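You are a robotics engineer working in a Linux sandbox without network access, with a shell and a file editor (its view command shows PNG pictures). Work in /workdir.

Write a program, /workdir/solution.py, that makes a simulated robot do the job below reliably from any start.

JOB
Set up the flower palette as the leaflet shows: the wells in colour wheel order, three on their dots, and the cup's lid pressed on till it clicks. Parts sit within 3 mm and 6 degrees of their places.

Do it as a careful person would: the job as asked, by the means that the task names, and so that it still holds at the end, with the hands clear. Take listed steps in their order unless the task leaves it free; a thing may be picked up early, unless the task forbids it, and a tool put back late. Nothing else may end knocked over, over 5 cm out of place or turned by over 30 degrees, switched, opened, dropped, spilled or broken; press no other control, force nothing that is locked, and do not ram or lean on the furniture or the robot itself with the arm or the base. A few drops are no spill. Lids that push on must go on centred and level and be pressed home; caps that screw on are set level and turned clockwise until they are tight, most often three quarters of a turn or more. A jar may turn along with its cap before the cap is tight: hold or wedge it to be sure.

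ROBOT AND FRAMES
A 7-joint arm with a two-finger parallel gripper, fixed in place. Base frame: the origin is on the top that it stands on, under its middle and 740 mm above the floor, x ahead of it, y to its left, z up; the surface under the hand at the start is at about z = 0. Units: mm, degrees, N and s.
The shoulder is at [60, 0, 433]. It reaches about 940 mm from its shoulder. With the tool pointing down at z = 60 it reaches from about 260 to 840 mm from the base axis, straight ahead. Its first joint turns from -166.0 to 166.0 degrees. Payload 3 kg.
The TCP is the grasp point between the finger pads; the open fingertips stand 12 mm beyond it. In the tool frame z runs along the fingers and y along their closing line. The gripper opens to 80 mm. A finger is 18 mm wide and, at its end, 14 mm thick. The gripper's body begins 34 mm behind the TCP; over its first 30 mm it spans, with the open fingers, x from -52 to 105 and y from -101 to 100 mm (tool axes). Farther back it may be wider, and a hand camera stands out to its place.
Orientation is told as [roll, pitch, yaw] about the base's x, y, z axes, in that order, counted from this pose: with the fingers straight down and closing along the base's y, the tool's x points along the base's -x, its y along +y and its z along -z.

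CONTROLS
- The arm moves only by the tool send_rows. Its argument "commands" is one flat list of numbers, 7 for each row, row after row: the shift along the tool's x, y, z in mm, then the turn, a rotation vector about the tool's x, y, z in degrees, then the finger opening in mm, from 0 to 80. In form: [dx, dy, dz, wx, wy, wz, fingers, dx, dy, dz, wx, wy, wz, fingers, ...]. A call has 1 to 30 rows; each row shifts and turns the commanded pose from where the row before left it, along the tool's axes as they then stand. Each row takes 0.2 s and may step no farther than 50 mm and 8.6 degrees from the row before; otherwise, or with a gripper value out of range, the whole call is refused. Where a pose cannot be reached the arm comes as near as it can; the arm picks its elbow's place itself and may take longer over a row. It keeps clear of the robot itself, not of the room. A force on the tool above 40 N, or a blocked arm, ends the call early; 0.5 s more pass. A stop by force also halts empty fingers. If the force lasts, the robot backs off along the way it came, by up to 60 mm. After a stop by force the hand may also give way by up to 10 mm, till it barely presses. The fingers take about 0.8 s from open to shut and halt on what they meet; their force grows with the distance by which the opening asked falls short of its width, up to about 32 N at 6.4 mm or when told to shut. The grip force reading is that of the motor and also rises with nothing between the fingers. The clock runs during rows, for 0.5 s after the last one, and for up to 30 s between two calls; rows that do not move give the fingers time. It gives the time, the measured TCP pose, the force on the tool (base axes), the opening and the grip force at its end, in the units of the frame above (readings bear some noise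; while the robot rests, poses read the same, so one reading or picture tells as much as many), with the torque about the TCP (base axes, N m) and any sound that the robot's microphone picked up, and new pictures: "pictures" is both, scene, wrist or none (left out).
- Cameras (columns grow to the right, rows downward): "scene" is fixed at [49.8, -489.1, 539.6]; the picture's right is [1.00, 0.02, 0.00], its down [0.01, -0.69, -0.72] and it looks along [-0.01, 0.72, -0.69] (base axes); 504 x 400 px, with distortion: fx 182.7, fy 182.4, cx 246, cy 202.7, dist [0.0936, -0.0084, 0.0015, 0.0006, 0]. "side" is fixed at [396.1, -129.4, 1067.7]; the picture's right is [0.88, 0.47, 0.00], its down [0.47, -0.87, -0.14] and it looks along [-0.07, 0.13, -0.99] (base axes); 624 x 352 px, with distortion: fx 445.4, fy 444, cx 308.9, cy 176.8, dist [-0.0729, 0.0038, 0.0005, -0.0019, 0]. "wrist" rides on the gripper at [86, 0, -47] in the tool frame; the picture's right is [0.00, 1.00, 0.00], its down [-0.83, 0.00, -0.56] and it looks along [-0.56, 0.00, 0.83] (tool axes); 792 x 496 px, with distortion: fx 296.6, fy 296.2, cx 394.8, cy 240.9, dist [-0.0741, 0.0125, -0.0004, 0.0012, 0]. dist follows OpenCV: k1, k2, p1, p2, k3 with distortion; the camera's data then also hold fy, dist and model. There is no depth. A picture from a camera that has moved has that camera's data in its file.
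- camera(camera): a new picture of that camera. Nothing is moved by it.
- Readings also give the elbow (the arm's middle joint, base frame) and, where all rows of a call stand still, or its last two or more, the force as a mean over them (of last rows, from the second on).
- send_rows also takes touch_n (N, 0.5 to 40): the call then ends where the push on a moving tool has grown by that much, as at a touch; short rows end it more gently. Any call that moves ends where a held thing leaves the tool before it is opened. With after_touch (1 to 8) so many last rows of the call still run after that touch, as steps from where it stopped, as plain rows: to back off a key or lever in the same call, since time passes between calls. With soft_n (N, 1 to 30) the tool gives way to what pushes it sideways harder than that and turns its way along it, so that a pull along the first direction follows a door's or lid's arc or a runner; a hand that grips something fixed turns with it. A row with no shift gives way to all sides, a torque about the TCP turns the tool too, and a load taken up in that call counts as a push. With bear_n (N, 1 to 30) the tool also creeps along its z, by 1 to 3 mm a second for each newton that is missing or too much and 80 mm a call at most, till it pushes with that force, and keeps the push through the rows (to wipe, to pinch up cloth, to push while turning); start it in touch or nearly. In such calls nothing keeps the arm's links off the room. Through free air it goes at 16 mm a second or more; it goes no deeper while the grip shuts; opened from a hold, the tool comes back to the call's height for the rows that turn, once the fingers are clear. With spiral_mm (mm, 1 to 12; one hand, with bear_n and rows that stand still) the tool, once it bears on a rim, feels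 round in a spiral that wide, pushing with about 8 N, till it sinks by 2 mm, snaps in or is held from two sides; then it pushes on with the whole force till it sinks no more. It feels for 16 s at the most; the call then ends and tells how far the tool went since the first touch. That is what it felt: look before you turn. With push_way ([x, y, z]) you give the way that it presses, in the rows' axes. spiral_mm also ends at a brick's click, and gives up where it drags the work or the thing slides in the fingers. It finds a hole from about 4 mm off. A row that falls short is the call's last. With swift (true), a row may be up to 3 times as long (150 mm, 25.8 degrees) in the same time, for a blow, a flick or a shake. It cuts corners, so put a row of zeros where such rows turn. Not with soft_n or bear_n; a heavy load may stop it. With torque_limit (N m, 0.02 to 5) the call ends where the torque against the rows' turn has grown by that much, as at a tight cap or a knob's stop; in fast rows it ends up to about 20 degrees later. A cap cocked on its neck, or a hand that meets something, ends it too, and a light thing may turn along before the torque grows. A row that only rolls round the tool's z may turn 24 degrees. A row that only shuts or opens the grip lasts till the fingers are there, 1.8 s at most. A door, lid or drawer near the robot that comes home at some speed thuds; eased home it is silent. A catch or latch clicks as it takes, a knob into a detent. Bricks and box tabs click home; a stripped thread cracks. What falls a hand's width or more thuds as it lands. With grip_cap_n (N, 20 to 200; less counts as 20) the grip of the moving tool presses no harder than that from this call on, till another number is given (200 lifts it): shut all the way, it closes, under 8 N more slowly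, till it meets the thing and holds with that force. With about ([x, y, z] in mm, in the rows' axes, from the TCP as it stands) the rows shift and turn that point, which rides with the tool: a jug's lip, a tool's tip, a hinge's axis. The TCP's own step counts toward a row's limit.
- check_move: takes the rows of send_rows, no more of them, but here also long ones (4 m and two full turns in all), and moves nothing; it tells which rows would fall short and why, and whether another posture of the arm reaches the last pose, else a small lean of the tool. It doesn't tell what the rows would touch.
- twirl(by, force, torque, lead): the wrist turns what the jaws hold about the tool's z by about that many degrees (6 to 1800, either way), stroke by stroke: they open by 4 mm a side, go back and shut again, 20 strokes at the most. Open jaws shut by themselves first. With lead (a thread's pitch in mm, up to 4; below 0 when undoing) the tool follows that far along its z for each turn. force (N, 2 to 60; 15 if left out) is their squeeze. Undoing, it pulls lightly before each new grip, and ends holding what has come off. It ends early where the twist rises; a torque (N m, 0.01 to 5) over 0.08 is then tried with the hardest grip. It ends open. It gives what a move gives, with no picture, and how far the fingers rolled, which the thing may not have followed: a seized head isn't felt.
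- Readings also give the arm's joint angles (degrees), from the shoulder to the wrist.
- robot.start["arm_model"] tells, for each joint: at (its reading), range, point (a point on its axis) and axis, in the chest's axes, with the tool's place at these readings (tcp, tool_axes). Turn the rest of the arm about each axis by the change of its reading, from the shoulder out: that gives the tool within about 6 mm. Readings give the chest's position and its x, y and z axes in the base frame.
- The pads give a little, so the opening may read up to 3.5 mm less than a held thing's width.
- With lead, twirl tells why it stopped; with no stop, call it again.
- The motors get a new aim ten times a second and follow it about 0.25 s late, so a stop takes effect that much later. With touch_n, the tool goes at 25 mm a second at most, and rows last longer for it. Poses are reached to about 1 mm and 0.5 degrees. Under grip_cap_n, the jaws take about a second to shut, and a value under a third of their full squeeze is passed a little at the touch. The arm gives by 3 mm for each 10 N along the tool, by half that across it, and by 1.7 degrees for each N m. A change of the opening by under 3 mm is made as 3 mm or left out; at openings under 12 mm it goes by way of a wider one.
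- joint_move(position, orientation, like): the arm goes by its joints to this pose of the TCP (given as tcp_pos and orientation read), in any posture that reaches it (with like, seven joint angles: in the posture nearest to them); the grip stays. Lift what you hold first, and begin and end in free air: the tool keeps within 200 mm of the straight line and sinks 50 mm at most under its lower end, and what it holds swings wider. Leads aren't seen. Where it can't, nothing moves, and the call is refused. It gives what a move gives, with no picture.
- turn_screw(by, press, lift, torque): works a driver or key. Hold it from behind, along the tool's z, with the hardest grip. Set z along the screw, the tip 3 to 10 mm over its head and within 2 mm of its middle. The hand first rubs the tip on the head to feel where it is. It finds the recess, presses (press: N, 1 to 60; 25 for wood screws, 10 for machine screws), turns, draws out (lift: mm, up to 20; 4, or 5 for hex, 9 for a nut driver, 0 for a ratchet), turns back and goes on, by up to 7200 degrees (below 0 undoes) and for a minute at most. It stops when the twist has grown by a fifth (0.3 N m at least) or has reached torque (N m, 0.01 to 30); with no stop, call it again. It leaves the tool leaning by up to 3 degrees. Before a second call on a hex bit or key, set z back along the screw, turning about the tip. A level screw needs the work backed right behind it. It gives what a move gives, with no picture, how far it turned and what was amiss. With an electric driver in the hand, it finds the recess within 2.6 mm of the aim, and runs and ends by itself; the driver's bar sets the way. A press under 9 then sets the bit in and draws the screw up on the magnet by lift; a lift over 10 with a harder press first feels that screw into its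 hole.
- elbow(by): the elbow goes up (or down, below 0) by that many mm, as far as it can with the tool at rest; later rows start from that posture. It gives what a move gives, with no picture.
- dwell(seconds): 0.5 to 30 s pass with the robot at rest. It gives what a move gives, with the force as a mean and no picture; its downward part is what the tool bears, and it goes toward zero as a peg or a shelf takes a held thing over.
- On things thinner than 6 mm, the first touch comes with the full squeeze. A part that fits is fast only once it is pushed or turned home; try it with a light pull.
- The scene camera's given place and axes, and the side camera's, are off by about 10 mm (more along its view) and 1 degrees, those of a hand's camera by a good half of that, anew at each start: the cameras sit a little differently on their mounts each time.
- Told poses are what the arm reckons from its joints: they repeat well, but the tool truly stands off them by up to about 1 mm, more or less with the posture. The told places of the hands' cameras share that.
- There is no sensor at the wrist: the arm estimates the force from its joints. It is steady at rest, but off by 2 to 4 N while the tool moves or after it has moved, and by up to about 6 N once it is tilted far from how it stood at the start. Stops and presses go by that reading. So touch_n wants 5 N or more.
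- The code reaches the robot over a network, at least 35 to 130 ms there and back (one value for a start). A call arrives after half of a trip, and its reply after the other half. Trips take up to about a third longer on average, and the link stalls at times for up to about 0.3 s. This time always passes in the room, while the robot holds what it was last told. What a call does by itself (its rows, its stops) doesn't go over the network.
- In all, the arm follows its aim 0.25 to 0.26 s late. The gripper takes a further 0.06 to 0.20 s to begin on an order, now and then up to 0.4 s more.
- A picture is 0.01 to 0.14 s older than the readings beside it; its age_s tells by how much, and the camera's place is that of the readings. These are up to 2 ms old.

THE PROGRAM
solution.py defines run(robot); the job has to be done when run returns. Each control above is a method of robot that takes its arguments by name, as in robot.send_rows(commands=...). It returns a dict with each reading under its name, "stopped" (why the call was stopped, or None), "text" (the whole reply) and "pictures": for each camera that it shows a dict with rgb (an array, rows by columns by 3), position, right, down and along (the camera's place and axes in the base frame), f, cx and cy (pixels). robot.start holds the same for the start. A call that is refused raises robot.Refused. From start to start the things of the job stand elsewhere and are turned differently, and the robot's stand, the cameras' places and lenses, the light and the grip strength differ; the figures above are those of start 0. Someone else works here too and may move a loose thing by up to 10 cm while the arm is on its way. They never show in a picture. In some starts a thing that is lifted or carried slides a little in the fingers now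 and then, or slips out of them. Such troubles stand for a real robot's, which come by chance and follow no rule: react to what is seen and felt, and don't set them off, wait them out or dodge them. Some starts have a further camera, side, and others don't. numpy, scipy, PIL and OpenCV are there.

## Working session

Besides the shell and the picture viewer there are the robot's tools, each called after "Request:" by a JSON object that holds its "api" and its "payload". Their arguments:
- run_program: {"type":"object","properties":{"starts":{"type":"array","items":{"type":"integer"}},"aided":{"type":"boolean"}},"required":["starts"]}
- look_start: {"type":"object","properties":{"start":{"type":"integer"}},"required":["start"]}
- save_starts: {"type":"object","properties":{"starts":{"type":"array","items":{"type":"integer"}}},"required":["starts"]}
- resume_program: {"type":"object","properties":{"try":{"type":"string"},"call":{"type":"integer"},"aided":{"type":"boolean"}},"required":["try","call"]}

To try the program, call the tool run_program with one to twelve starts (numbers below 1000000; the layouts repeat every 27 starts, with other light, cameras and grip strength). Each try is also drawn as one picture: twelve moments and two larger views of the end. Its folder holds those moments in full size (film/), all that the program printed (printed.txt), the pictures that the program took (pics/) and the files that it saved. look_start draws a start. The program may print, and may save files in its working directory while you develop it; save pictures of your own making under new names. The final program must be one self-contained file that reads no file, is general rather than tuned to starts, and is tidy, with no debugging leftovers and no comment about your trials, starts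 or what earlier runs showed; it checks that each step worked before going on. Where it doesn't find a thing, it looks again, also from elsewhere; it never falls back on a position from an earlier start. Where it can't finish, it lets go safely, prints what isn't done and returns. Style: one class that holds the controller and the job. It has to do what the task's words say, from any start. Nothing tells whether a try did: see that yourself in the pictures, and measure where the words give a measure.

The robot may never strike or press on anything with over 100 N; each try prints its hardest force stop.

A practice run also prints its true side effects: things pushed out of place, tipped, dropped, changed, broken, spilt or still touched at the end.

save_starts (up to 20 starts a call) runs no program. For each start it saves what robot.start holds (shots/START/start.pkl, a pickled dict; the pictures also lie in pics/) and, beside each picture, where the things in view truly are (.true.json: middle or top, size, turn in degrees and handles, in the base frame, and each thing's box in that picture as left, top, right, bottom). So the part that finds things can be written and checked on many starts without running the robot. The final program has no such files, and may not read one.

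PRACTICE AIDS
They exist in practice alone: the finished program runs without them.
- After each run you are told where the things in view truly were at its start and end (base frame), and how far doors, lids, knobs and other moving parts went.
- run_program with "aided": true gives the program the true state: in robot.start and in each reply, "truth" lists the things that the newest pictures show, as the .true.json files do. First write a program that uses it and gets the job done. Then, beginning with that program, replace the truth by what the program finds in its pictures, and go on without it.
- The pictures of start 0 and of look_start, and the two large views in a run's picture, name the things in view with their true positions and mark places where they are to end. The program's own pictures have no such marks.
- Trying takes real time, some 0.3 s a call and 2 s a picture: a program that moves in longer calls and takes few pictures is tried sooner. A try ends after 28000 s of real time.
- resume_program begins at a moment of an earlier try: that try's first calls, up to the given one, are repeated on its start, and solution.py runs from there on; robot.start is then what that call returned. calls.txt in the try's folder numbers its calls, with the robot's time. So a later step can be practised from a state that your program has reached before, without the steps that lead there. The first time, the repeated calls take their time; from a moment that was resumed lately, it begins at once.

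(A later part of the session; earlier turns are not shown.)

```bash
cd /workdir && sed -n 1,480p solution.py
```

```text
"""Set up the flower palette: the dish, the twelve wells, the cup and its lid.

Lengths are in mm and angles in degrees. A pose is a 4 x 4 matrix in the base frame. A part's
origin is the middle of its foot; a well's x runs to its tip, the palette's to the yellow seat.
"""
import itertools
from collections import namedtuple
from types import SimpleNamespace

import cv2
import numpy as np
from scipy.optimize import least_squares
from scipy.spatial import ConvexHull
from scipy.spatial.transform import Rotation
from scipy.stats import siegelslopes


def pose(x=0.0, y=0.0, z=0.0, yaw=0.0, pitch=0.0, roll=0.0):
    matrix = np.eye(4)
    matrix[:3, :3] = Rotation.from_euler("ZYX", [yaw, pitch, roll], degrees=True).as_matrix()
    matrix[:3, 3] = x, y, z
    return matrix


def shifted(frame, shift):
    matrix = frame.copy()
    matrix[:len(shift), 3] += shift
    return matrix


def placed(frame, points):
    return points @ frame[:3, :3].T + frame[:3, 3]


def heading(frame):
    return np.degrees(np.arctan2(-frame[0, 1], frame[1, 1]))


def upright(frame):
    return pose(*frame[:3, 3], heading(frame))


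def tilt(frame):
    return np.degrees(np.arccos(np.clip(frame[2, 2], -1, 1)))


def fallen(frame):
    return tilt(frame) > 20


def turn_between(a, b):
    return np.degrees(Rotation.from_matrix(a[:3, :3].T @ b[:3, :3]).as_rotvec())


def differ(a, b, shift, turn):
    return np.linalg.norm(a[:3, 3] - b[:3, 3]) > shift or np.linalg.norm(turn_between(a, b)) > turn


def wrapped(angle):
    return (angle + 180) % 360 - 180


def circle(radius, sides=24):
    angle = np.arange(sides) * 2 * np.pi / sides
    return radius * np.c_[np.cos(angle), np.sin(angle)]


def outward(outline):
    side = np.roll(outline, -1, 0) - outline
    return np.c_[side[:, 1], -side[:, 0]] / np.linalg.norm(side, axis=1)[:, None]


def grown(outline, by):
    after = outward(outline)
    before = np.roll(after, 1, 0)
    return outline + by * (after + before) / (1 + (after * before).sum(1))[:, None]


def level(outline, z):
    return np.c_[outline, np.full(len(outline), z)]


def prism(outline, foot, top):
    return np.r_[level(outline, foot), level(outline, top)]


def box(xs, ys, zs):
    return np.array([(x, y, z) for x in xs for y in ys for z in zs], float)


# The paints in wheel order: hue, and brightness against the well's white rim.
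PAINTS = {
    "yellow": (48, 1.2), "amber": (34, 1.15), "orange": (16, 1.2), "red": (0, 1.05), "rose": (337, 1.17),
    "plum": (327, 0.65), "violet": (263, 0.9), "ultramarine": (237, 0.7), "sky blue": (208, 1.1),
    "teal": (178, 0.65), "green": (122, 0.55), "lime": (75, 0.9)}

# The parts. A wall is (outline, top, foot, facing, shading). It faces outward (1) or inward (-1);
# shading says whether the level face is sure to be the brighter one at its top and at its foot.
PETAL = np.array([(28, 0), (12, 16), (-4, 16), (-28, 5), (-28, -5), (-4, -16), (12, -16)])
SEATS = [pose(yaw=-30 * k) @ pose(94, 0, 14) for k in range(12)]
DOTS = {"yellow": 0, "red": 3, "ultramarine": 7}
DOT_PLACES = np.array([placed(SEATS[k], np.array([3.5, 0, 0.2])) for k in DOTS.values()])
WALLS = {
    "well": [(PETAL, 20, 0, 1, (1, 0)), (grown(PETAL, -1.6), 20, 16.5, -1, (1, 0))],
    "dish": [(circle(52.2, 32), 13, 0, 1, (1, 0)), (circle(49, 32), 13, None, -1, (1, 0)),
             (circle(26.3), 26, None, 1, (1, 0)), (circle(22.9), 26, None, -1, (1, 0))],
    "cup": [(circle(22.1), 46, 0, 1, (0, 0)), (circle(19), 46, None, -1, (1, 0))],
    "lid": [(circle(23.4), 10.8, 7.8, 1, (0, 0)), (circle(9.3, 12), 23.9, None, 1, (0, 0))],
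    "palette": [(circle(131, 96), 14, None, 1, (0, 0)),
                (circle(55.8, 32), 19, 14, 1, (1, 1)), (circle(53.3, 32), 19, 14, -1, (1, 1))]
    + [(placed(seat, level(grown(PETAL, by), 0))[:, :2], 19, 14, facing, (1, 1))
       for seat in SEATS for by, facing in ((1.15, -1), (3.65, 1))],
}
BODIES = {
    "well": [prism(PETAL, 0, 20)],
    "dish": [prism(circle(52, 16), 0, 13), prism(circle(26, 16), 0, 26)],
    "cup": [prism(circle(22, 16), 0, 46)],
    "lid": [prism(circle(23.5, 16), 0, 10.5), prism(circle(9, 8), 0, 25)],
    "palette": [prism(circle(131, 24), 0, 19)],
}
# How well a part's edges must fit a picture: where it is expected, and anywhere else.
LEAST_FIT = {"well": (0.33, 0.35), "dish": (0.38, 0.45), "cup": (0.38, 0.45), "lid": (0.38, 0.48),
             "palette": (0.3, 0.36)}
# The leaflet's steps: each part, what it goes on, and its pose there.
STEPS = {"dish": ("palette", pose(z=14)), **{name: ("palette", seat) for name, seat in zip(PAINTS, SEATS)},
         "cup": ("dish", pose(z=3.5)), "lid": ("cup", pose(z=39))}
# How each kind is handled: the fingertips' height above its foot, its width, the opening to let it go,
# how far the hand rises to be clear of it, and how deep its seat is.
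Hold = namedtuple("Hold", "tips width release rise depth")
HOLDS = {"well": Hold(7.5, 32, 37, 25, 5), "dish": Hold(14.5, 53, 68, 25, 5),
         "cup": Hold(28, 44, 60, 33, 23), "lid": Hold(12.5, 17, 36, 25, 7)}
# From the leaflet's foot: the leaflet, and the space that the arm keeps out of behind it, above it and at the side.
LEAFLET = np.r_[box((0, 193), (-320, 320), (0,)), box((96,), (-320, 320), (265,))]
KEEP_OUT = [box((195, 600), (-1500, 1500), (0, 1500)), box((15, 600), (-1500, 1500), (560, 1500)),
            box((-1500, 600), (565, 1500), (0, 1500))]

# The arm. The hand frame is the tool frame turned over: z runs up the fingers, x to the camera.
LINKS = [(0, 333, 0), (0, 0, -90), (0, 316, 90), (82.5, 0, 90), (-82.5, 384, -90), (0, 0, 90), (88, 0, 90)]
JOINT_SIGN = np.array([1, 1, 1, -1, 1, -1, 1])
JOINT_ZERO = np.array([0, 0, 0, 0, 0, 180, 45])
ARM_FOOT = pose(60, 0, 100)
SHOULDER = np.array([60, 0, 433.0])
FLANGE = pose(z=207, yaw=135, roll=180)
CAMERA = np.array([86, 0, 47.0])
PLATE = box((-193, 147), (-130, 216), (70, 100))
POLE = prism(circle(35, 8) + (-160, 185), 100, 1500)
HAND = [box((-20, 20), (-102, 102), (36, 116)), box((-52, -20), (-16, 16), (49, 87))] + [
    np.array([(x, y, z) for x, z in side for y in (-15, 15)], float)
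    for side in ([(79, 68), (100, 55), (94, 90), (114, 75)], [(20, 96), (20, 110), (84, 76), (94, 90)])]
FINGER = [box((-9, 9), (0, 14), (-12, 20)), box((-10, 10), (0, 31), (20, 36))]
# Balls that cover the arm: link (0 is the base), x, y, z in the link's frame, radius.
BALLS = np.array([
    (0, 0, 0, 50, 78), (0, -60, 0, 50, 80), (0, 0, 0, 100, 65), (0, -100, 0, 50, 70),
    (1, 0, -80, 0, 60), (1, 0, -30, 0, 60), (1, 0, -20, -60, 60), (1, 0, 0, -120, 60), (1, 0, 0, -170, 60),
    (2, 0, 0, 30, 60), (2, 0, 0, 80, 60), (2, 0, -60, 20, 60), (2, 0, -120, 0, 60), (2, 0, -170, 0, 60),
    (3, 0, 0, -100, 60), (3, 80, 60, 0, 55), (4, 0, 0, 60, 55), (4, -80, 80, 0, 60),
    (5, 0, 0, -220, 60), (5, 0, 50, -180, 50), (5, 0, 85, -120, 35), (5, 0, 92, -70, 35), (5, 0, 65, 0, 62),
    (6, 0, 0, 0, 50), (6, 80, -10, 0, 50), (6, 80, 35, 0, 52), (7, 0, 0, 70, 50), (7, 45, 45, 85, 32)])


class PaletteJob:
    """Drives the arm through the job, with the wrist camera as its eye."""

    def __init__(self, robot):
        self.robot = robot
        self.reply = robot.start
        self.range = np.array(robot.start["arm_model"]["range"], float)
        self.aim = self.hand()
        self.opening = 80.0
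        self.mount = np.zeros(6)
        self.white = np.ones(3, np.float32)
        self.edges = {kind: self.edge_model(walls) for kind, walls in WALLS.items()}
        self.bodies = {kind: [self.solid(body) for body in bodies] for kind, bodies in BODIES.items()}
        self.hand_solids = [self.solid(block) for block in HAND]
        self.finger_solids = [self.solid(block) for block in FINGER]
        self.hand_skin = np.concatenate([self.skin(block) for block in HAND])
        self.finger_skin = np.concatenate([self.skin(block) for block in FINGER])
        self.stand = [(np.eye(4), self.solid(block)) for block in (PLATE, POLE)]
        self.furniture = []
        self.parts = {}
        self.home = set()
        self.lost = {}
        self.headings = itertools.count(0, 25)
        self.spots = []
        self.failed = []
        self.barred = []
        self.way_back = []
        self.held = None
        self.clicked = False

    # Geometry: a solid is a convex body, given by the directions and distances of its bounding planes.

    @staticmethod
    def solid(corners):
        ways = np.delete(box((-1, 0, 1), (-1, 0, 1), (-1, 0, 1)), 13, 0)
        ways = np.r_[ConvexHull(corners).equations[:, :3], ways]
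        ways = np.unique(np.round(ways / np.linalg.norm(ways, axis=1)[:, None], 4), axis=0)
        return ways, (corners @ ways.T).max(0)

    @staticmethod
    def skin(corners):
        """Points about 10 mm apart along the edges of a block of eight corners."""
        pairs = [(corners[i], corners[i | bit]) for i in range(8) for bit in (1, 2, 4) if not i & bit]
        return np.concatenate([np.linspace(a, b, int(np.linalg.norm(b - a) / 10) + 2) for a, b in pairs])

    @staticmethod
    def gaps(points, solids):
        """How far each point is from the nearest of the (frame, solid) pairs."""
        nearest = np.full(points.shape[:-1], np.inf)
        for frame, (ways, limits) in solids:
            beyond = (points - frame[:3, 3]) @ (frame[:3, :3] @ ways.T) - limits
            nearest = np.minimum(nearest, beyond.max(-1))
        return nearest

    @staticmethod
    def hidden(eye, points, solids, margin=0.0):
        """Which points cannot be seen from the eye for one of the solids, grown by the margin."""
        blocked = np.zeros(len(points), bool)
        for frame, (ways, limits) in solids:
            ways = frame[:3, :3] @ ways.T
            rate = (eye - points) @ ways + 1e-9
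            share = (limits + margin - (points - frame[:3, 3]) @ ways) / rate
            enters = np.where(rate < 0, share, 0).max(1).clip(0, None)
            blocked |= enters < np.where(rate > 0, share, 1).min(1).clip(None, 1)
        return blocked

    @staticmethod
    def kind(name):
        return "well" if name in PAINTS else name

    @staticmethod
    def called(name):
        return f"{name} well" if name in PAINTS else name

    def things(self, *but):
        """The solids of the parts that stand about."""
        but += (self.held.name,) if self.held else ()
        return [(frame, body) for name, frame in self.parts.items() if name not in but
                for body in self.bodies[self.kind(name)]]

    # Kinematics and clearances.

    @staticmethod
    def link(index, angles):
        a, d, alpha = LINKS[index]
        turn = np.tile(pose(z=d), (len(angles), 1, 1))
        turn[:, 0, 0] = turn[:, 1, 1] = np.cos(angles)
        turn[:, 1, 0] = np.sin(angles)
        turn[:, 0, 1] = -np.sin(angles)
        return pose(a, roll=alpha) @ turn

    def frames(self, joints):
        """The frames of the base, the seven links and the hand, for each row of joint readings."""
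        angles = np.radians(joints * JOINT_SIGN + JOINT_ZERO)
        frames = [np.tile(ARM_FOOT, (len(joints), 1, 1))]
        for index in range(7):
            frames.append(frames[-1] @ self.link(index, angles[:, index]))
        return np.stack(frames + [frames[-1] @ FLANGE], 1)

    def solve(self, hand):
        """Joint readings that give this pose of the hand, one set for every few degrees of the last joint."""
        t7 = np.radians(np.arange(*self.range[6], 3.0) + JOINT_ZERO[6])
        sixth = hand @ np.linalg.inv(FLANGE) @ np.linalg.inv(self.link(6, t7))
        v = np.einsum("nji,nj->ni", sixth[:, :3, :3], SHOULDER - sixth[:, :3, 3])
        offset, upper, fore = LINKS[3][0], LINKS[2][1], LINKS[4][1]
        a, b = np.hypot(upper, offset), np.hypot(fore, offset)
        solutions = []
        with np.errstate(invalid="ignore"):
            t4 = np.arccos((a * a + b * b - (v * v).sum(1)) / (2 * a * b))
            t4 += np.arctan2(upper, offset) + np.arctan2(fore, offset) - 2 * np.pi
            elbow = self.link(3, t4)
            u = np.array([-offset, 0, -upper]) @ elbow[:, :3, :3] - (-offset, fore, 0)
            bend = np.arcsin(u[:, 1] / np.hypot(v[:, 0], v[:, 1]))
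            for t6 in np.array([bend, np.pi - bend]) - np.arctan2(v[:, 1], v[:, 0]):
                wrist = self.link(5, t6)
                w = np.einsum("nij,nj->ni", wrist[:, :3, :3], v) * np.sign(u[:, :1])
                t5 = np.arctan2(-w[:, 1], w[:, 0])
                third = sixth[:, :3, :3] @ (elbow @ self.link(4, t5) @ wrist)[:, :3, :3].transpose(0, 2, 1)
                for side in (1, -1):
                    t1 = np.arctan2(side * third[:, 1, 2], side * third[:, 0, 2])
                    t2 = side * np.arccos(third[:, 2, 2].clip(-1, 1))
                    t3 = np.arctan2(side * third[:, 2, 1], -side * third[:, 2, 0])
                    solutions.append(np.c_[t1, t2, t3, t4, t5, t6, t7])
        joints = (np.degrees(np.concatenate(solutions)) - JOINT_ZERO) * JOINT_SIGN
        joints[:, 5] = wrapped(joints[:, 5] - 90) + 90
        return joints[((joints > self.range[:, 0]) & (joints < self.range[:, 1])).all(1)]

    def arm_room(self, frames):
        """The links' spare clearance to the robot itself and to the furniture, for each posture."""
        link, radius = BALLS[:, 0], BALLS[:, 4]
        balls = np.einsum("nbij,bj->nbi", frames[:, link, :3], np.c_[BALLS[:, 1:4], np.ones(len(BALLS))])
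        trunk, wrist, moving = link <= 2, link >= 5, link >= 3
        apart = np.linalg.norm(balls[:, trunk, None] - balls[:, None, wrist], axis=-1)
        apart -= radius[trunk, None] + radius[wrist]
        hand = frames[:, -1]
        in_hand = (balls[:, link <= 5] - hand[:, None, :3, 3]) @ hand[:, :3, :3]
        to_hand = self.gaps(in_hand, [(np.eye(4), solid) for solid in self.hand_solids]) - radius[link <= 5]
        to_room = self.gaps(balls[:, moving], self.stand + self.furniture) - radius[moving]
        to_table = balls[:, moving, 2] - radius[moving] - 55
        return np.c_[apart.min(1), to_hand, to_room - 5, to_table].min(1) - 14

    def hand_points(self, hands, opening, load):
        finger = self.finger_skin + (0, opening / 2, 0)
        skin = np.r_[self.hand_skin, finger, finger * (1, -1, 1)]
        if load:
            skin = np.r_[skin, placed(load.grip, np.concatenate(BODIES[self.kind(load.name)]))]
        return skin @ hands[:, :3, :3].transpose(0, 2, 1) + hands[:, None, :3, 3]

    def hand_room(self, hands, opening, load=None):
        """The spare clearance of the hand and its load to the stand and the furniture, for each pose."""
        hands = np.asarray(hands)
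        points = self.hand_points(hands, opening, load)
        corners = (PLATE - hands[:, None, :3, 3]) @ hands[:, :3, :3]
        poked = self.gaps(corners, [(np.eye(4), solid) for solid in self.hand_solids])
        return np.c_[self.gaps(points, self.stand[:1]), self.gaps(points, self.furniture) - 2, poked].min(1) - 7

    def low_room(self, hands, opening, things, load=None):
        """The clearance of the hand and its load to the table and these things, for each pose."""
        points = self.hand_points(np.asarray(hands), opening, load)
        room = points[..., 2].copy()
        low = room < 95
        for frame, body in things:
            near = low & (np.abs(points[..., :2] - frame[:2, 3]).max(-1) < body[1].max() + 20)
            room[near] = np.minimum(room[near], self.gaps(points[near], [(frame, body)]))
        return room.min(1)

    def postures(self, hand, spare=9.0):
        """The postures for a pose of the hand that have this much room to spare, and how awkward each is."""
        joints = self.solve(hand)
        if not len(joints):
            return joints, np.zeros(0)
        play = np.minimum(joints - self.range[:, 0], self.range[:, 1] - joints).min(1)
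        room = np.minimum(self.arm_room(self.frames(joints)), 3 * (play - 3))
        cost = np.abs(joints[:, [2, 4]]) @ (0.8, 0.4) + 3 * (25 - room).clip(0, None)
        for failed in self.failed:
            cost += 150 * np.exp(-np.abs(joints - failed).max(1) / 25)
        return joints[room > spare], cost[room > spare]

    # Motion.

    def hand(self):
        roll, pitch, yaw = self.reply["orientation"]
        return pose(*self.reply["tcp_pos"], yaw, pitch, roll) @ pose(yaw=180)

    def joints(self):
        return np.array(self.reply["joint angles"], float)

    def rows_to(self, goals, step):
        rows, here = [], self.aim
        for goal in goals:
            shift, turn = goal[:3, 3] - here[:3, 3], turn_between(here, goal)
            count = int(max(np.linalg.norm(shift) / step, np.linalg.norm(turn) / 7)) + 1
            axes = here[:3, :3]
            for _ in range(count):
                rows += [*(shift @ axes / count * (1, -1, -1)), *(turn / count * (1, -1, -1)), self.opening]
                axes = axes @ Rotation.from_rotvec(turn / count, degrees=True).as_matrix()
            here = goal
        return [float(number) for number in rows]

    def reachable(self, *goals):
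        return "fall short" not in self.robot.check_move(commands=self.rows_to(goals, 25))["text"]

    def glide(self, *goals, step=25.0, touch=None, pictures="none"):
        """Move the hand in straight lines. Returns whether it got there without a stop."""
        begin = self.aim
        guard = {"touch_n": touch} if touch else {}
        self.reply = self.robot.send_rows(commands=self.rows_to(goals, step), pictures=pictures, **guard)
        self.clicked |= "snap" in str(self.reply.get("heard"))
        self.aim = goals[-1]
        if "on the row's line" in (self.reply["stopped"] or "") and len(goals) == 1:
            line = self.aim[:3, 3] - begin[:3, 3]
            share = (self.hand()[:3, 3] - begin[:3, 3]) @ line / max(line @ line, 1e-6)
            self.aim = shifted(self.aim, (np.clip(share, 0, 1) - 1) * line)
        elif self.reply["stopped"]:
            self.aim = self.hand()
        self.check_hold()
        return not self.reply["stopped"]

    def check_hold(self):
        """Notice where the fingers have closed further: on a part that has turned between them, or on nothing."""
        load = self.held
        if load and self.reply["grip_width"] < load.width - 4:
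            load.width = self.robot.dwell(seconds=1)["grip_width"]
            if load.width < 8:
                self.held, self.lost[load.name] = None, self.hand() @ load.grip
                del self.parts[load.name]
                raise RuntimeError(f"the {self.called(load.name)} slipped out of the fingers")

    def fingers(self, opening, pictures="none"):
        self.opening = float(opening)
        self.glide(self.aim, pictures=pictures)

    def path_is_clear(self, way):
        """Whether straight joint moves through these postures keep their distance from everything."""
        joints = np.concatenate([np.linspace(a, b, int(np.abs(b - a).max() / 2.5) + 3) for a, b in zip(way, way[1:])])
        frames = self.frames(joints)
        room = self.arm_room(frames)
        if room.min() < min(0, room[0] - 1):
            return False
        hands, opening = frames[:, -1], self.reply["grip_width"]
        tilts = [tilt(hand @ self.held.grip) for hand in hands] if self.held else [0]
        if max(tilts) > max(25, tilts[0] + 10, tilts[-1] + 10):
            return False
        rooms = (self.hand_room(hands, opening, self.held) - 3, hands[:, 2, 3] - 65,
                 self.low_room(hands, opening, self.things(), self.held) - 10)
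        return all(room.min() >= min(0, room[0] - 1, room[-1] - 1) for room in rooms)

    def route(self, goal):
        """Postures that lead to the goal round the base, low and without tipping what is held."""
        start = self.joints()
        if not self.held and self.path_is_clear([start, goal]):
            return [goal]
        hands = self.frames(np.linspace(start, goal, 25))[:, -1]
        yaws = np.unwrap([heading(hand) for hand in hands], period=360)[[0, -1]]
        x, y, z = (hands[[0, -1], :3, 3] - SHOULDER * (1, 1, 0)).T
        ends = np.c_[np.hypot(x, y), np.arctan2(y, x), z, yaws, -np.degrees(np.arcsin(hands[[0, -1], 2, 0]))]
        count = int(np.abs(goal - start).max() / 40) + 1
        detours = [(lift, push, whole) for lift in (0, 20, 45, 90, 160) for push in (0, 40, -40, 90, -90, 150)
                   for whole in (False, True)]
        for lift, push, whole in sorted(detours, key=lambda d: d[0] + 0.3 * abs(d[1]) + 10 * d[2]):
            shares = np.linspace(0, 1, count + 1 + bool(lift or push or whole))
            way = [start]
            for share in shares if whole else shares[1:-1]:
                radius, bearing, height, yaw, pitch = ends[0] + share * (ends[1] - ends[0])
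                place = SHOULDER[:2] + (radius + push) * np.array([np.cos(bearing), np.sin(bearing)])
                joints, cost = self.postures(pose(*place, height + lift, yaw, pitch))
                if not len(joints):
                    break
                way.append(joints[(np.abs(joints - start - share * (goal - start)).sum(1) + 0.3 * cost).argmin()])
            else:
                if self.path_is_clear(way + [goal]):
                    return way[1:] + [goal]
        return None

    def swing(self, joints, halvings=3):
        """Make a straight joint move, in halves if it is refused. Returns whether the arm got there."""
        hand = self.frames(joints[None])[0, -1]
        orientation = Rotation.from_matrix((hand @ pose(yaw=180))[:3, :3]).as_euler("xyz", degrees=True)
        try:
            self.reply = self.robot.joint_move(
                position=hand[:3, 3].tolist(), orientation=orientation.tolist(), like=joints.tolist())
        except self.robot.Refused:
            if halvings and np.abs(joints - self.joints()).max() > 15:
                return self.swing((self.joints() + joints) / 2, halvings - 1) and self.swing(joints, halvings - 1)
            self.failed.append(joints)
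            return False
        self.aim = self.hand() if self.reply["stopped"] else hand
        self.check_hold()
        if self.reply["stopped"]:
            self.failed.append(joints)
            raise RuntimeError("the arm was stopped on its way")
        return True

    def travel(self, goal):
        """Go through free air to a posture. Returns whether there was a way."""
        way = self.route(goal)
        return way is not None and all(self.swing(joints) for joints in way)

    def go_to(self, hands):
        """Travel to the handiest of these poses of the hand. Returns whether one was reached."""
        options = []
        for hand in hands:
            if self.hand_room([hand], self.opening)[0] > 10:
                joints, cost = self.postures(hand)
                cost = cost + 0.25 * np.abs(joints - self.joints()).sum(1)
                options += [(cost.min(), joints[cost.argmin()])] if len(joints) else []
        return any(self.travel(joints) for _, joints in sorted(options, key=lambda option: option[0])[:4])

    # Pictures.

    def view(self, picture):
        """A wrist picture, with the camera's told pose and the fingers that stand in its way."""
        told = pose(*picture["position"])
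        axes = np.array([picture[axis] for axis in ("right", "down", "along")])
        told[:3, :3] = Rotation.from_matrix(axes.T).as_matrix()
        lens = np.array([[picture["f"], 0, picture["cx"]], [0, picture["fy"], picture["cy"]], [0, 0, 1.0]])
        fingers = [(self.hand() @ pose(yaw=yaw) @ pose(y=self.reply["grip_width"] / 2), solid)
                   for yaw in (0, 180) for solid in self.finger_solids]
        soft, sharp = (cv2.GaussianBlur(np.asarray(picture["rgb"], np.float32), (0, 0), blur) for blur in (1, 0.7))
        return SimpleNamespace(told=told, lens=lens, dist=np.array(picture["dist"], float), fingers=fingers,
```

```bash
cd /workdir && sed -n 480,830p solution.py
```

```text
        return SimpleNamespace(told=told, lens=lens, dist=np.array(picture["dist"], float), fingers=fingers,
                               rgb=soft, log=np.log(sharp + 12))

    def look(self):
        self.glide(self.aim, pictures="wrist")
        return self.view(self.reply["pictures"]["wrist"])

    def eye(self, view):
        return view.told @ pose(*self.mount)

    def project(self, view, points):
        local = placed(np.linalg.inv(self.eye(view)), points)
        x, y = np.moveaxis(local[..., :2] / np.maximum(local[..., 2:], 1), -1, 0)
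        r2 = np.minimum(x * x + y * y, 4)
        k1, k2, p1, p2, k3 = view.dist
        radial = 1 + r2 * (k1 + r2 * (k2 + r2 * k3))
        bent = np.stack([x * radial + 2 * p1 * x * y + p2 * (r2 + 2 * x * x),
                         y * radial + 2 * p2 * x * y + p1 * (r2 + 2 * y * y)], -1)
        return bent * np.diag(view.lens)[:2] + view.lens[:2, 2]

    def onto_plane(self, view, pixels, z):
        flat = cv2.undistortPointsIter(np.array(pixels, float).reshape(-1, 1, 2), view.lens, view.dist, None, None,
                                       (cv2.TERM_CRITERIA_COUNT, 20, 0))[:, 0]
        eye = self.eye(view)
        rays = level(flat, 1) @ eye[:3, :3].T
        return eye[:3, 3] + rays * (z - eye[2, 3]) / np.minimum(rays[:, 2:], -1e-3)

    @staticmethod
    def sample(image, pixels):
        places = pixels.reshape(len(pixels), -1, 2).astype(np.float32)
        values = cv2.remap(image, places, None, cv2.INTER_LINEAR, borderMode=cv2.BORDER_REPLICATE)
        return values.reshape(pixels.shape[:-1] + image.shape[2:])

    @staticmethod
    def inside(view, pixels, border=4):
        return ((pixels > border) & (pixels < np.array(view.rgb.shape[1::-1]) - 1 - border)).all(-1)

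    def hsv(self, rgb):
        balanced = np.array(rgb / self.white, np.float32)
        return cv2.cvtColor(balanced.reshape(1, -1, 3), cv2.COLOR_RGB2HSV).reshape(balanced.shape)

    def covers(self, view, name):
        """The solids that may hide this part from the camera."""
        solids = self.things("palette", name) + self.stand[:1] + self.furniture[:1] + view.fingers
        if self.held and self.held.name != name:
            solids += [(self.hand() @ self.held.grip, body) for body in self.bodies[self.kind(self.held.name)]]
        return solids

    # Fitting a part's edges to a picture.

    @staticmethod
    def edge_model(walls):
        """Short edges as (end, end, normal, normal, way to the brighter side, showing).

        Showing says whether the edge is seen when none, one or both of its normals face the eye.
        """
        edges, up, none = [], np.array([0, 0, 1.0]), np.zeros(3)
        corner, hollow, outline_only = (0, 1, 1), (0, 0, 1), (0, 1, 0)
        for outline, top, foot, facing, shading in walls:
            normals = level(outward(outline) * facing, 0)
            for i, (a, b) in enumerate(zip(outline, np.roll(outline, -1, 0))):
                normal, outer = normals[i], facing > 0
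                lines = [(np.r_[a, top], np.r_[b, top], up, normal * outer, -normal * shading[0], corner)]
                if foot is not None:
                    lines.append((np.r_[a, foot], np.r_[b, foot], normal, -up * facing, normal * shading[1],
                                  corner if outer else hollow))
                    if outer and top - foot > 15:
                        lines.append((np.r_[a, foot], np.r_[a, top], normal, normals[i - 1], none, outline_only))
                for begin, end, *faces in lines:
                    cuts = np.linspace(begin, end, int(np.linalg.norm(end - begin) / 14) + 2)
                    edges += [(*ends, *faces) for ends in zip(cuts, cuts[1:])]
        return np.array(edges)

    def profiles(self, view, kind, frame, reach, covers):
        """For each edge in sight, the contrast across it in half pixels, and how it moves with the pose."""
        eye, edges = self.eye(view)[:3, 3], self.edges[kind]
        to_eye = placed(np.linalg.inv(frame), eye) - edges[:, 0]
        facing = ((to_eye[:, None] * edges[:, 2:4]).sum(2) > 0).sum(1)
        edges = edges[edges[np.arange(len(edges)), 5, facing] > 0]
        local = np.linspace(edges[:, 0], edges[:, 1], 9, axis=1)[:, 1:-1]
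        points = placed(frame, local)
        pixels = self.project(view, points)
        probes = points[:, ::3].reshape(-1, 3)
        own = [(frame, body) for body in self.bodies[kind][1:]]
        covered = self.hidden(eye, probes, covers, 1.5) | self.hidden(eye, probes, own, -1)
        along = pixels[:, -1] - pixels[:, 0]
        length = np.linalg.norm(along, axis=1)
        seen = ~covered.reshape(-1, 3).any(1) & self.inside(view, pixels).all(1) & (length > 2)
        if seen.sum() < 8:
            return None
        across = (along[:, ::-1] * (1, -1))[seen] / length[seen, None]
        middles, pixels = local[seen, 3], pixels[seen]
        moved = np.array([self.project(view, placed(frame @ pose(*step), middles)) for step in 0.1 * np.eye(6)])
        rates = ((moved - pixels[:, 3]) * across).sum(2).T / 0.1
        span = int(min(1.3 * np.linalg.norm(rates * reach, axis=1).max(), 60)) + 4
        offsets = np.arange(-2 * span - 1, 2 * span + 2) / 2
        strips = self.sample(view.log, pixels[:, :, None] + offsets[:, None] * across[:, None, None]).mean(1)
        change = strips[:, 2:] - strips[:, :-2]
        brighter = self.project(view, placed(frame, middles + edges[seen, 4])) - pixels[:, 3]
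        wrong_way = change.sum(2) * np.round((brighter * across).sum(1), 3)[:, None] < 0
        return np.linalg.norm(change, axis=2) * (~wrong_way | fallen(frame)), rates

    def fit(self, view, kind, guess, spread, covers):
        """The pose near the guess that suits the picture's edges best, and how well it does, from 0 to 1.

        The spread is the guess's uncertainty along and about its axes, in the order that pose takes them.
        """
        spread = np.maximum(spread, 0.01)
        reach = 2 * spread
        found = self.profiles(view, kind, guess, reach, covers)
        if found is None:
            return guess, 0.0
        contrast, rates = found
        strength = contrast / (contrast + 0.06)
        strength -= cv2.blur(strength, (15, 1))
        middle, best = strength.shape[1] // 2, np.zeros((1, 6))
        random = np.random.default_rng(0)
        for scale, blur, keep in ((1, 2.5, 40), (0.2, 1.2, 10), (0.07, 0.6, 1)):
            steps = np.repeat(best, 4000 // len(best), 0) + random.uniform(-scale, scale, (4000, 6)) * reach
            steps = np.r_[best, steps.clip(-reach, reach)]
            index = (np.rint(2 * steps @ rates.T).astype(int) + middle).clip(0, 2 * middle)
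            score = cv2.GaussianBlur(strength, (13, 1), blur)[np.arange(len(rates)), index].sum(1)
            best = steps[np.argsort(0.05 * ((steps / spread) ** 2).sum(1) - score)[:keep]]
        step = best[0]
        for window in (4, 3, 3):
            found = self.profiles(view, kind, guess @ pose(*step), 0, covers)
            if found is None:
                return guess, 0.0
            contrast, rates = found
            rows, middle = np.arange(len(rates)), contrast.shape[1] // 2
            near = np.arange(middle - window, middle + window + 1)
            peaks = (contrast[:, near] >= contrast[:, near - 1]) & (contrast[:, near] > contrast[:, near + 1])
            index = near[(peaks * contrast[:, near] * np.exp(-((near - middle) / window) ** 2)).argmax(1)]
            left, top, right = (contrast[rows, index + k] for k in (-1, 0, 1))
            summit = (right - left) / np.maximum(4 * top - 2 * left - 2 * right, 1e-6)
            offset = (index - middle + summit.clip(-1, 1)) / 2
            weight = peaks.any(1) * top / (top + 0.04) / (1 + offset ** 2)
            normal = rates.T * weight / 0.4 ** 2
            step = step + np.linalg.solve(normal @ rates + np.diag(spread ** -2), normal @ offset - step / spread ** 2)
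        return guess @ pose(*step), weight.mean()

    # Finding things.

    def patches(self, view, mask, z):
        """The patches of a mask, as they would lie at this height: (centre, area, direction of length)."""
        mask = cv2.morphologyEx(mask.astype(np.uint8), cv2.MORPH_OPEN, np.ones((3, 3), np.uint8))
        found = []
        for contour in cv2.findContours(mask, cv2.RETR_LIST, cv2.CHAIN_APPROX_NONE)[0]:
            is_hole = cv2.contourArea(contour, oriented=True) > 0
            if len(contour) < 16 or is_hole or not self.inside(view, contour, 1).all():
                continue
            outline = self.onto_plane(view, contour, z)[:, :2]
            m = cv2.moments((outline - outline[0]).astype(np.float32))
            if m["m00"] > 60:
                centre = np.r_[outline[0] + np.array([m["m10"], m["m01"]]) / m["m00"], z]
                found.append((centre, m["m00"], np.degrees(np.arctan2(2 * m["mu11"], m["mu20"] - m["mu02"])) / 2))
        return found

    def blobs(self, view, name, z):
        """The patches of a part's colour."""
        hsv = self.hsv(view.rgb)
        hue, play, saturation = (195, 22, 0.15) if name == "cup" else (PAINTS[name][0], 13, 0.37)
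        mask = (np.abs(wrapped(hsv[..., 0] - hue)) < play) & (hsv[..., 1] > saturation) & (hsv[..., 2] > 12)
        return self.patches(view, mask, z)

    def pale_blobs(self, view, z):
        """The patches of a well's size that are whiter than all round them."""
        whiteness, found = (view.log - np.log(self.white)).min(2), []
        for least in np.arange(np.median(whiteness), whiteness.max(), 0.025):
            for centre, area, direction in self.patches(view, whiteness > least, z):
                if 750 < area < 2200 and all(np.linalg.norm(centre - other[0]) > 5 for other in found):
                    found.append((centre, area, direction))
        return found

    def rings(self, view, radius, z):
        """The likeliest centres of a level ring of this radius and height."""
        corner = self.eye(view)[:2, 3] - 360
        grid = box(range(720), range(720), (z,)).reshape(720, 720, 3) + (*corner, 0)
        pixels = self.project(view, grid)
        flat = self.sample(view.log, pixels).mean(2)
        dx, dy = (np.gradient(flat, axis=axis) * self.inside(view, pixels) for axis in (0, 1))
        slopes = (dx + 1j * dy) ** 2 / (dx ** 2 + dy ** 2 + 0.02 ** 2)
        x, y = np.ogrid[-60:61, -60:61]
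        ring = np.exp(-((np.hypot(x, y) - radius) / 1.5) ** 2 + 2j * np.arctan2(y, x))
        votes = sum(cv2.filter2D(part(slopes).astype(np.float32), -1, part(ring)) for part in (np.real, np.imag))
        peaks = np.argwhere(votes == cv2.dilate(votes, np.ones((21, 21))))
        return [grid[i, k] for i, k in peaks[np.argsort(-votes[tuple(peaks.T)])[:8]]]

    def colours(self, view, frame, outline, z):
        return self.sample(view.rgb, self.project(view, placed(frame, level(outline, z))))

    def looks_right(self, view, name, frame):
        """Whether what stands at this pose has the part's colour."""
        from_above = placed(np.linalg.inv(frame), self.eye(view)[:3, 3])[2] > 15
        if name in PAINTS and not from_above:
            # A well's back is white, while an empty seat, which has the same outline, is grey.
            middle = pose(*placed(frame, np.array([0, 0, 10])))
            body, ground = (np.median(self.colours(view, middle, circle(radius), 0)) for radius in (7, 34))
            least = 1.1 if differ(middle, self.parts["palette"], 140, 180) else 1.5
            return body > least * ground and self.hsv(np.median(self.colours(view, frame, circle(6), 0), 0))[1] < 0.15
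        if name in PAINTS:
            hue, saturation, value = self.hsv(np.median(self.colours(view, frame, circle(6), 16.5), 0))
            corners = grown(PETAL, -0.8)
            rim = np.linspace(corners, np.roll(corners, 1, 0), 5).reshape(-1, 2)
            value /= np.percentile(self.colours(view, frame, rim, 20)[:, 1], 80)
            hues, values = np.array(list(PAINTS.values())).T
            misses = np.hypot(wrapped(hue - hues) / 4, np.log(max(value, 0.01) / values) / 0.25)
            return saturation > 0.35 and list(PAINTS)[misses.argmin()] == name
        if name == "palette":
            return True
        if tilt(frame) > 55:
            # The cup's open end is far darker than its wall, its closed end is not.
            end = np.median(self.colours(view, frame, circle(12), 46 * from_above))
            wall = np.median(self.colours(view, pose(*placed(frame, np.array([0, 0, 23]))), circle(8), 20))
            return end < 0.5 * wall if from_above else end > 0.75 * wall
        radius, z = {"dish": (38, 3), "cup": (14, 46), "lid": (17, 10)}[name]
        hue, saturation, value = self.hsv(np.median(self.colours(view, frame, circle(radius), z), 0))
        value /= np.percentile(self.colours(view, frame, circle(radius + 25), 0)[:, 1], 75) + 1
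        bluish = saturation > 0.2 and abs(hue - 195) < 30
        return {"dish": saturation < 0.25 and value > 0.5, "cup": bluish, "lid": value < 0.5 and not bluish}[name]

    def match(self, view, name, guess, spread):
        """The part's pose near the guess and the quality of the fit, which is 0 if it isn't there."""
        spread = np.array(spread, float)
        spread[3] *= name == "palette" or name in PAINTS
        frame, quality = self.fit(view, self.kind(name), guess, spread, self.covers(view, name))
        return frame, quality if quality > LEAST_FIT[self.kind(name)][0] else 0.0

    def spot(self, view, name):
        """Where the picture shows the part, wherever that may be, and the quality of the fit, as with match."""
        if name == "palette":
            found = self.dots(view)
            guesses = [found[0]] if found else [
                pose(*centre[:2], 0, heading(self.parts[name])) for centre in self.rings(view, 55, 19)]
        elif name in PAINTS:
            guesses = [pose(*centre[:2], foot, direction + turn) @ pose(-1.5) for foot in (3, 16)
                       for centre, area, direction in self.blobs(view, name, foot + 17) if 400 < area < 1700
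                       for turn in (0, 180)]
        else:
            radius, z = {"dish": (50.5, 13), "cup": (20, 46), "lid": (23.5, 10)}[name]
            feet = (3, 16, 36, 56) if name in self.lost else (3, 16)
            guesses = [pose(*centre[:2], foot) for foot in feet for centre in self.rings(view, radius, foot + z)]
        matches = self.matches(view, name, guesses, (3, 3, 2, 6, 0, 0))
        best = self.likeliest(view, name, matches)
        if best[1] < 0.55 and name in self.lost:
            leaning = [guess @ pose(yaw=yaw, pitch=10) for guess in guesses for yaw in range(0, 360, 60)]
            guesses = leaning if name in ("dish", "lid") else self.tumbles(view, name)
            tumbled = self.matches(view, name, guesses, (3, 3, 3, 5, 5, 5))
            return self.likeliest(view, name, matches + [(frame, fit - 0.04) for frame, fit in tumbled if fit > 0.54])
        return best

    def matches(self, view, name, guesses, spread):
        """The matches near these guesses. Those that lie high or aslant count for less."""
        kind, found = self.kind(name), []
        for guess in guesses:
            top = placed(guess, np.array([[0, 0, 20.0]]))
            nearby = not differ(guess, self.parts["palette"], 680, 180)
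            if nearby and not self.hidden(self.eye(view)[:3, 3], top, self.covers(view, name))[0]:
                frame, quality = self.match(view, name, guess, spread)
                quality -= 0.003 * np.clip(placed(guess, BODIES[kind][0])[:, 2].min() - 3, 0, 20)
                quality -= 0.08 * abs(np.sin(np.radians(2 * tilt(frame))))
                found += [(frame, quality)] if quality > LEAST_FIT[kind][1] else []
        return found

    def likeliest(self, view, name, matches):
        """The best match that looks like the part, and is not in line with another thing."""
        eye = self.eye(view)[:3, 3]
        others = [frame for other, frame in self.parts.items() if other in PAINTS and other != name]
        for frame, quality in sorted(matches, key=lambda match: -match[1]):
            *lines, line = [placed(thing, np.array([0, 0, 17])) - eye for thing in others + [frame]]
            if all(np.linalg.norm(np.cross(line, other)) > 14 * np.linalg.norm(other) for other in lines):
                if self.looks_right(view, name, frame):
                    return frame, quality
                others.append(frame)
        return None, 0.0

    def tumbles(self, view, name):
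        """Guesses at a well or the cup that leans on something or has fallen over, with one of its ends in sight."""
        def guesses(blobs, middle, turns, pitches, rolls, ends):
            for (centre, area, direction), turn, pitch, roll in itertools.product(blobs, turns, pitches, rolls):
                guess = pose(*centre, direction + turn, pitch, roll) @ pose(*middle)
                to_eye = self.eye(view)[:3, 3] - centre
                facing = to_eye @ guess[:3, 2] / np.linalg.norm(to_eye)
                if 400 < area < 5000 and any(end * facing > 0.25 for end in ends):
                    yield guess

        if name == "cup":
            blobs = [blob for z in (24, 37, 50) for blob in self.blobs(view, name, z)]
            return guesses(blobs, (0, 0, -23), range(0, 360, 20), (0,), (20, 55, 90), (1, -1))
        paints = [blob for z in (17, 28, 39) for blob in self.blobs(view, name, z)]
        backs = [blob for z in (14, 23, 33) for blob in self.pale_blobs(view, z)
                 if not differ(pose(*blob[0]), self.parts.get(name, self.lost[name]), 220, 180)]
        pitches, rolls = (0, 22, -22), (0, 22, -22, 45, -45, 68, -68, 90, -90)
        return [*guesses(paints, (-1.5, 0, -17), (-15, 0, 15, 165, 180, 195), pitches, rolls, (1,)),
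                *guesses(backs, (0, 0, -10), (0, 180), pitches, (90, -90, 145, -145, 180), (-1,))]

    def dots(self, view):
        """The palette's pose by its three dots, and the dots' pixels, or None."""
        model = DOT_PLACES[:, :2] @ (1, 1j)
        options = [[centre for centre, area, _ in self.blobs(view, name, DOT_PLACES[0, 2]) if 110 < area < 430]
                   for name in DOTS]
        least, best = 7, None
        for centres in map(np.array, itertools.product(*options)):
            seen = centres[:, :2] @ (1, 1j)
            stretch, origin = np.polyfit(model, seen, 1)
            miss = np.std(seen - stretch * model) + 20 * abs(abs(stretch) - 1)
            if miss < least:
                least = miss
                best = pose(origin.real, origin.imag, 0, np.angle(stretch, deg=True)), self.project(view, centres)
        return best

    def calibrate(self, sightings):
        """Find how the camera sits on its mount, and the palette with it, from several views of the dots."""
        def misses(values):
            self.mount = values[:6]
            dots = placed(pose(*values[6:]), DOT_PLACES)
            pixels = [(self.project(view, dots) - seen).ravel() / 0.4 for view, seen in sightings]
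            return np.r_[np.concatenate(pixels), values[:6] / (5, 5, 10, 0.7, 0.7, 0.7), values[8] / 0.3]

        palette = self.parts["palette"]
        result = least_squares(misses, np.r_[self.mount, palette[:3, 3], heading(palette)], loss="soft_l1")
        self.mount, self.parts["palette"] = result.x[:6], pose(*result.x[6:])

    def bare(self, views, points):
        """Which of these points show as bare table in any of the palette's views."""
        def tint(view, places):
            logs = np.log(self.sample(view.rgb, self.project(view, places)) / self.white + 2)
            return logs - logs.mean(-1, keepdims=True)

        around = placed(self.parts["palette"], level(circle(146, 72), 0))
        table = np.median(np.concatenate([tint(view, around) for view in views]), 0)
        return np.any([self.inside(view, self.project(view, points))
                       & (np.linalg.norm(tint(view, points) - table, axis=-1) < np.linalg.norm(table) / 2)
                       for view in views], 0)

    def leaflet_foot(self, views):
        """The line where the bare table ends behind the palette, as a frame whose x points away."""
        along, across = np.arange(136, 240), np.arange(-100, 101, 8)
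        points = placed(self.parts["palette"], box(along, across, (0,)).reshape(len(along), -1, 3))
        ends = along[np.cumsum(self.bare(views, points) - 0.5, 0).argmax(0)]
        slope, distance = siegelslopes(ends, across)
        return self.parts["palette"] @ pose(distance, yaw=-np.degrees(np.arctan(slope)))

    # Looking about.

    def look_at(self, place, distance, yaws=range(0, 360, 40)):
        """A picture of this place from that far off, or None if the camera can't get there."""
        hands = []
        for yaw, lean in itertools.product(yaws, (10, 27)):
            hand = pose(yaw=yaw, pitch=-lean)
            eye = place + distance * hand[:3, :3] @ (0.45, 0, 0.89)
```

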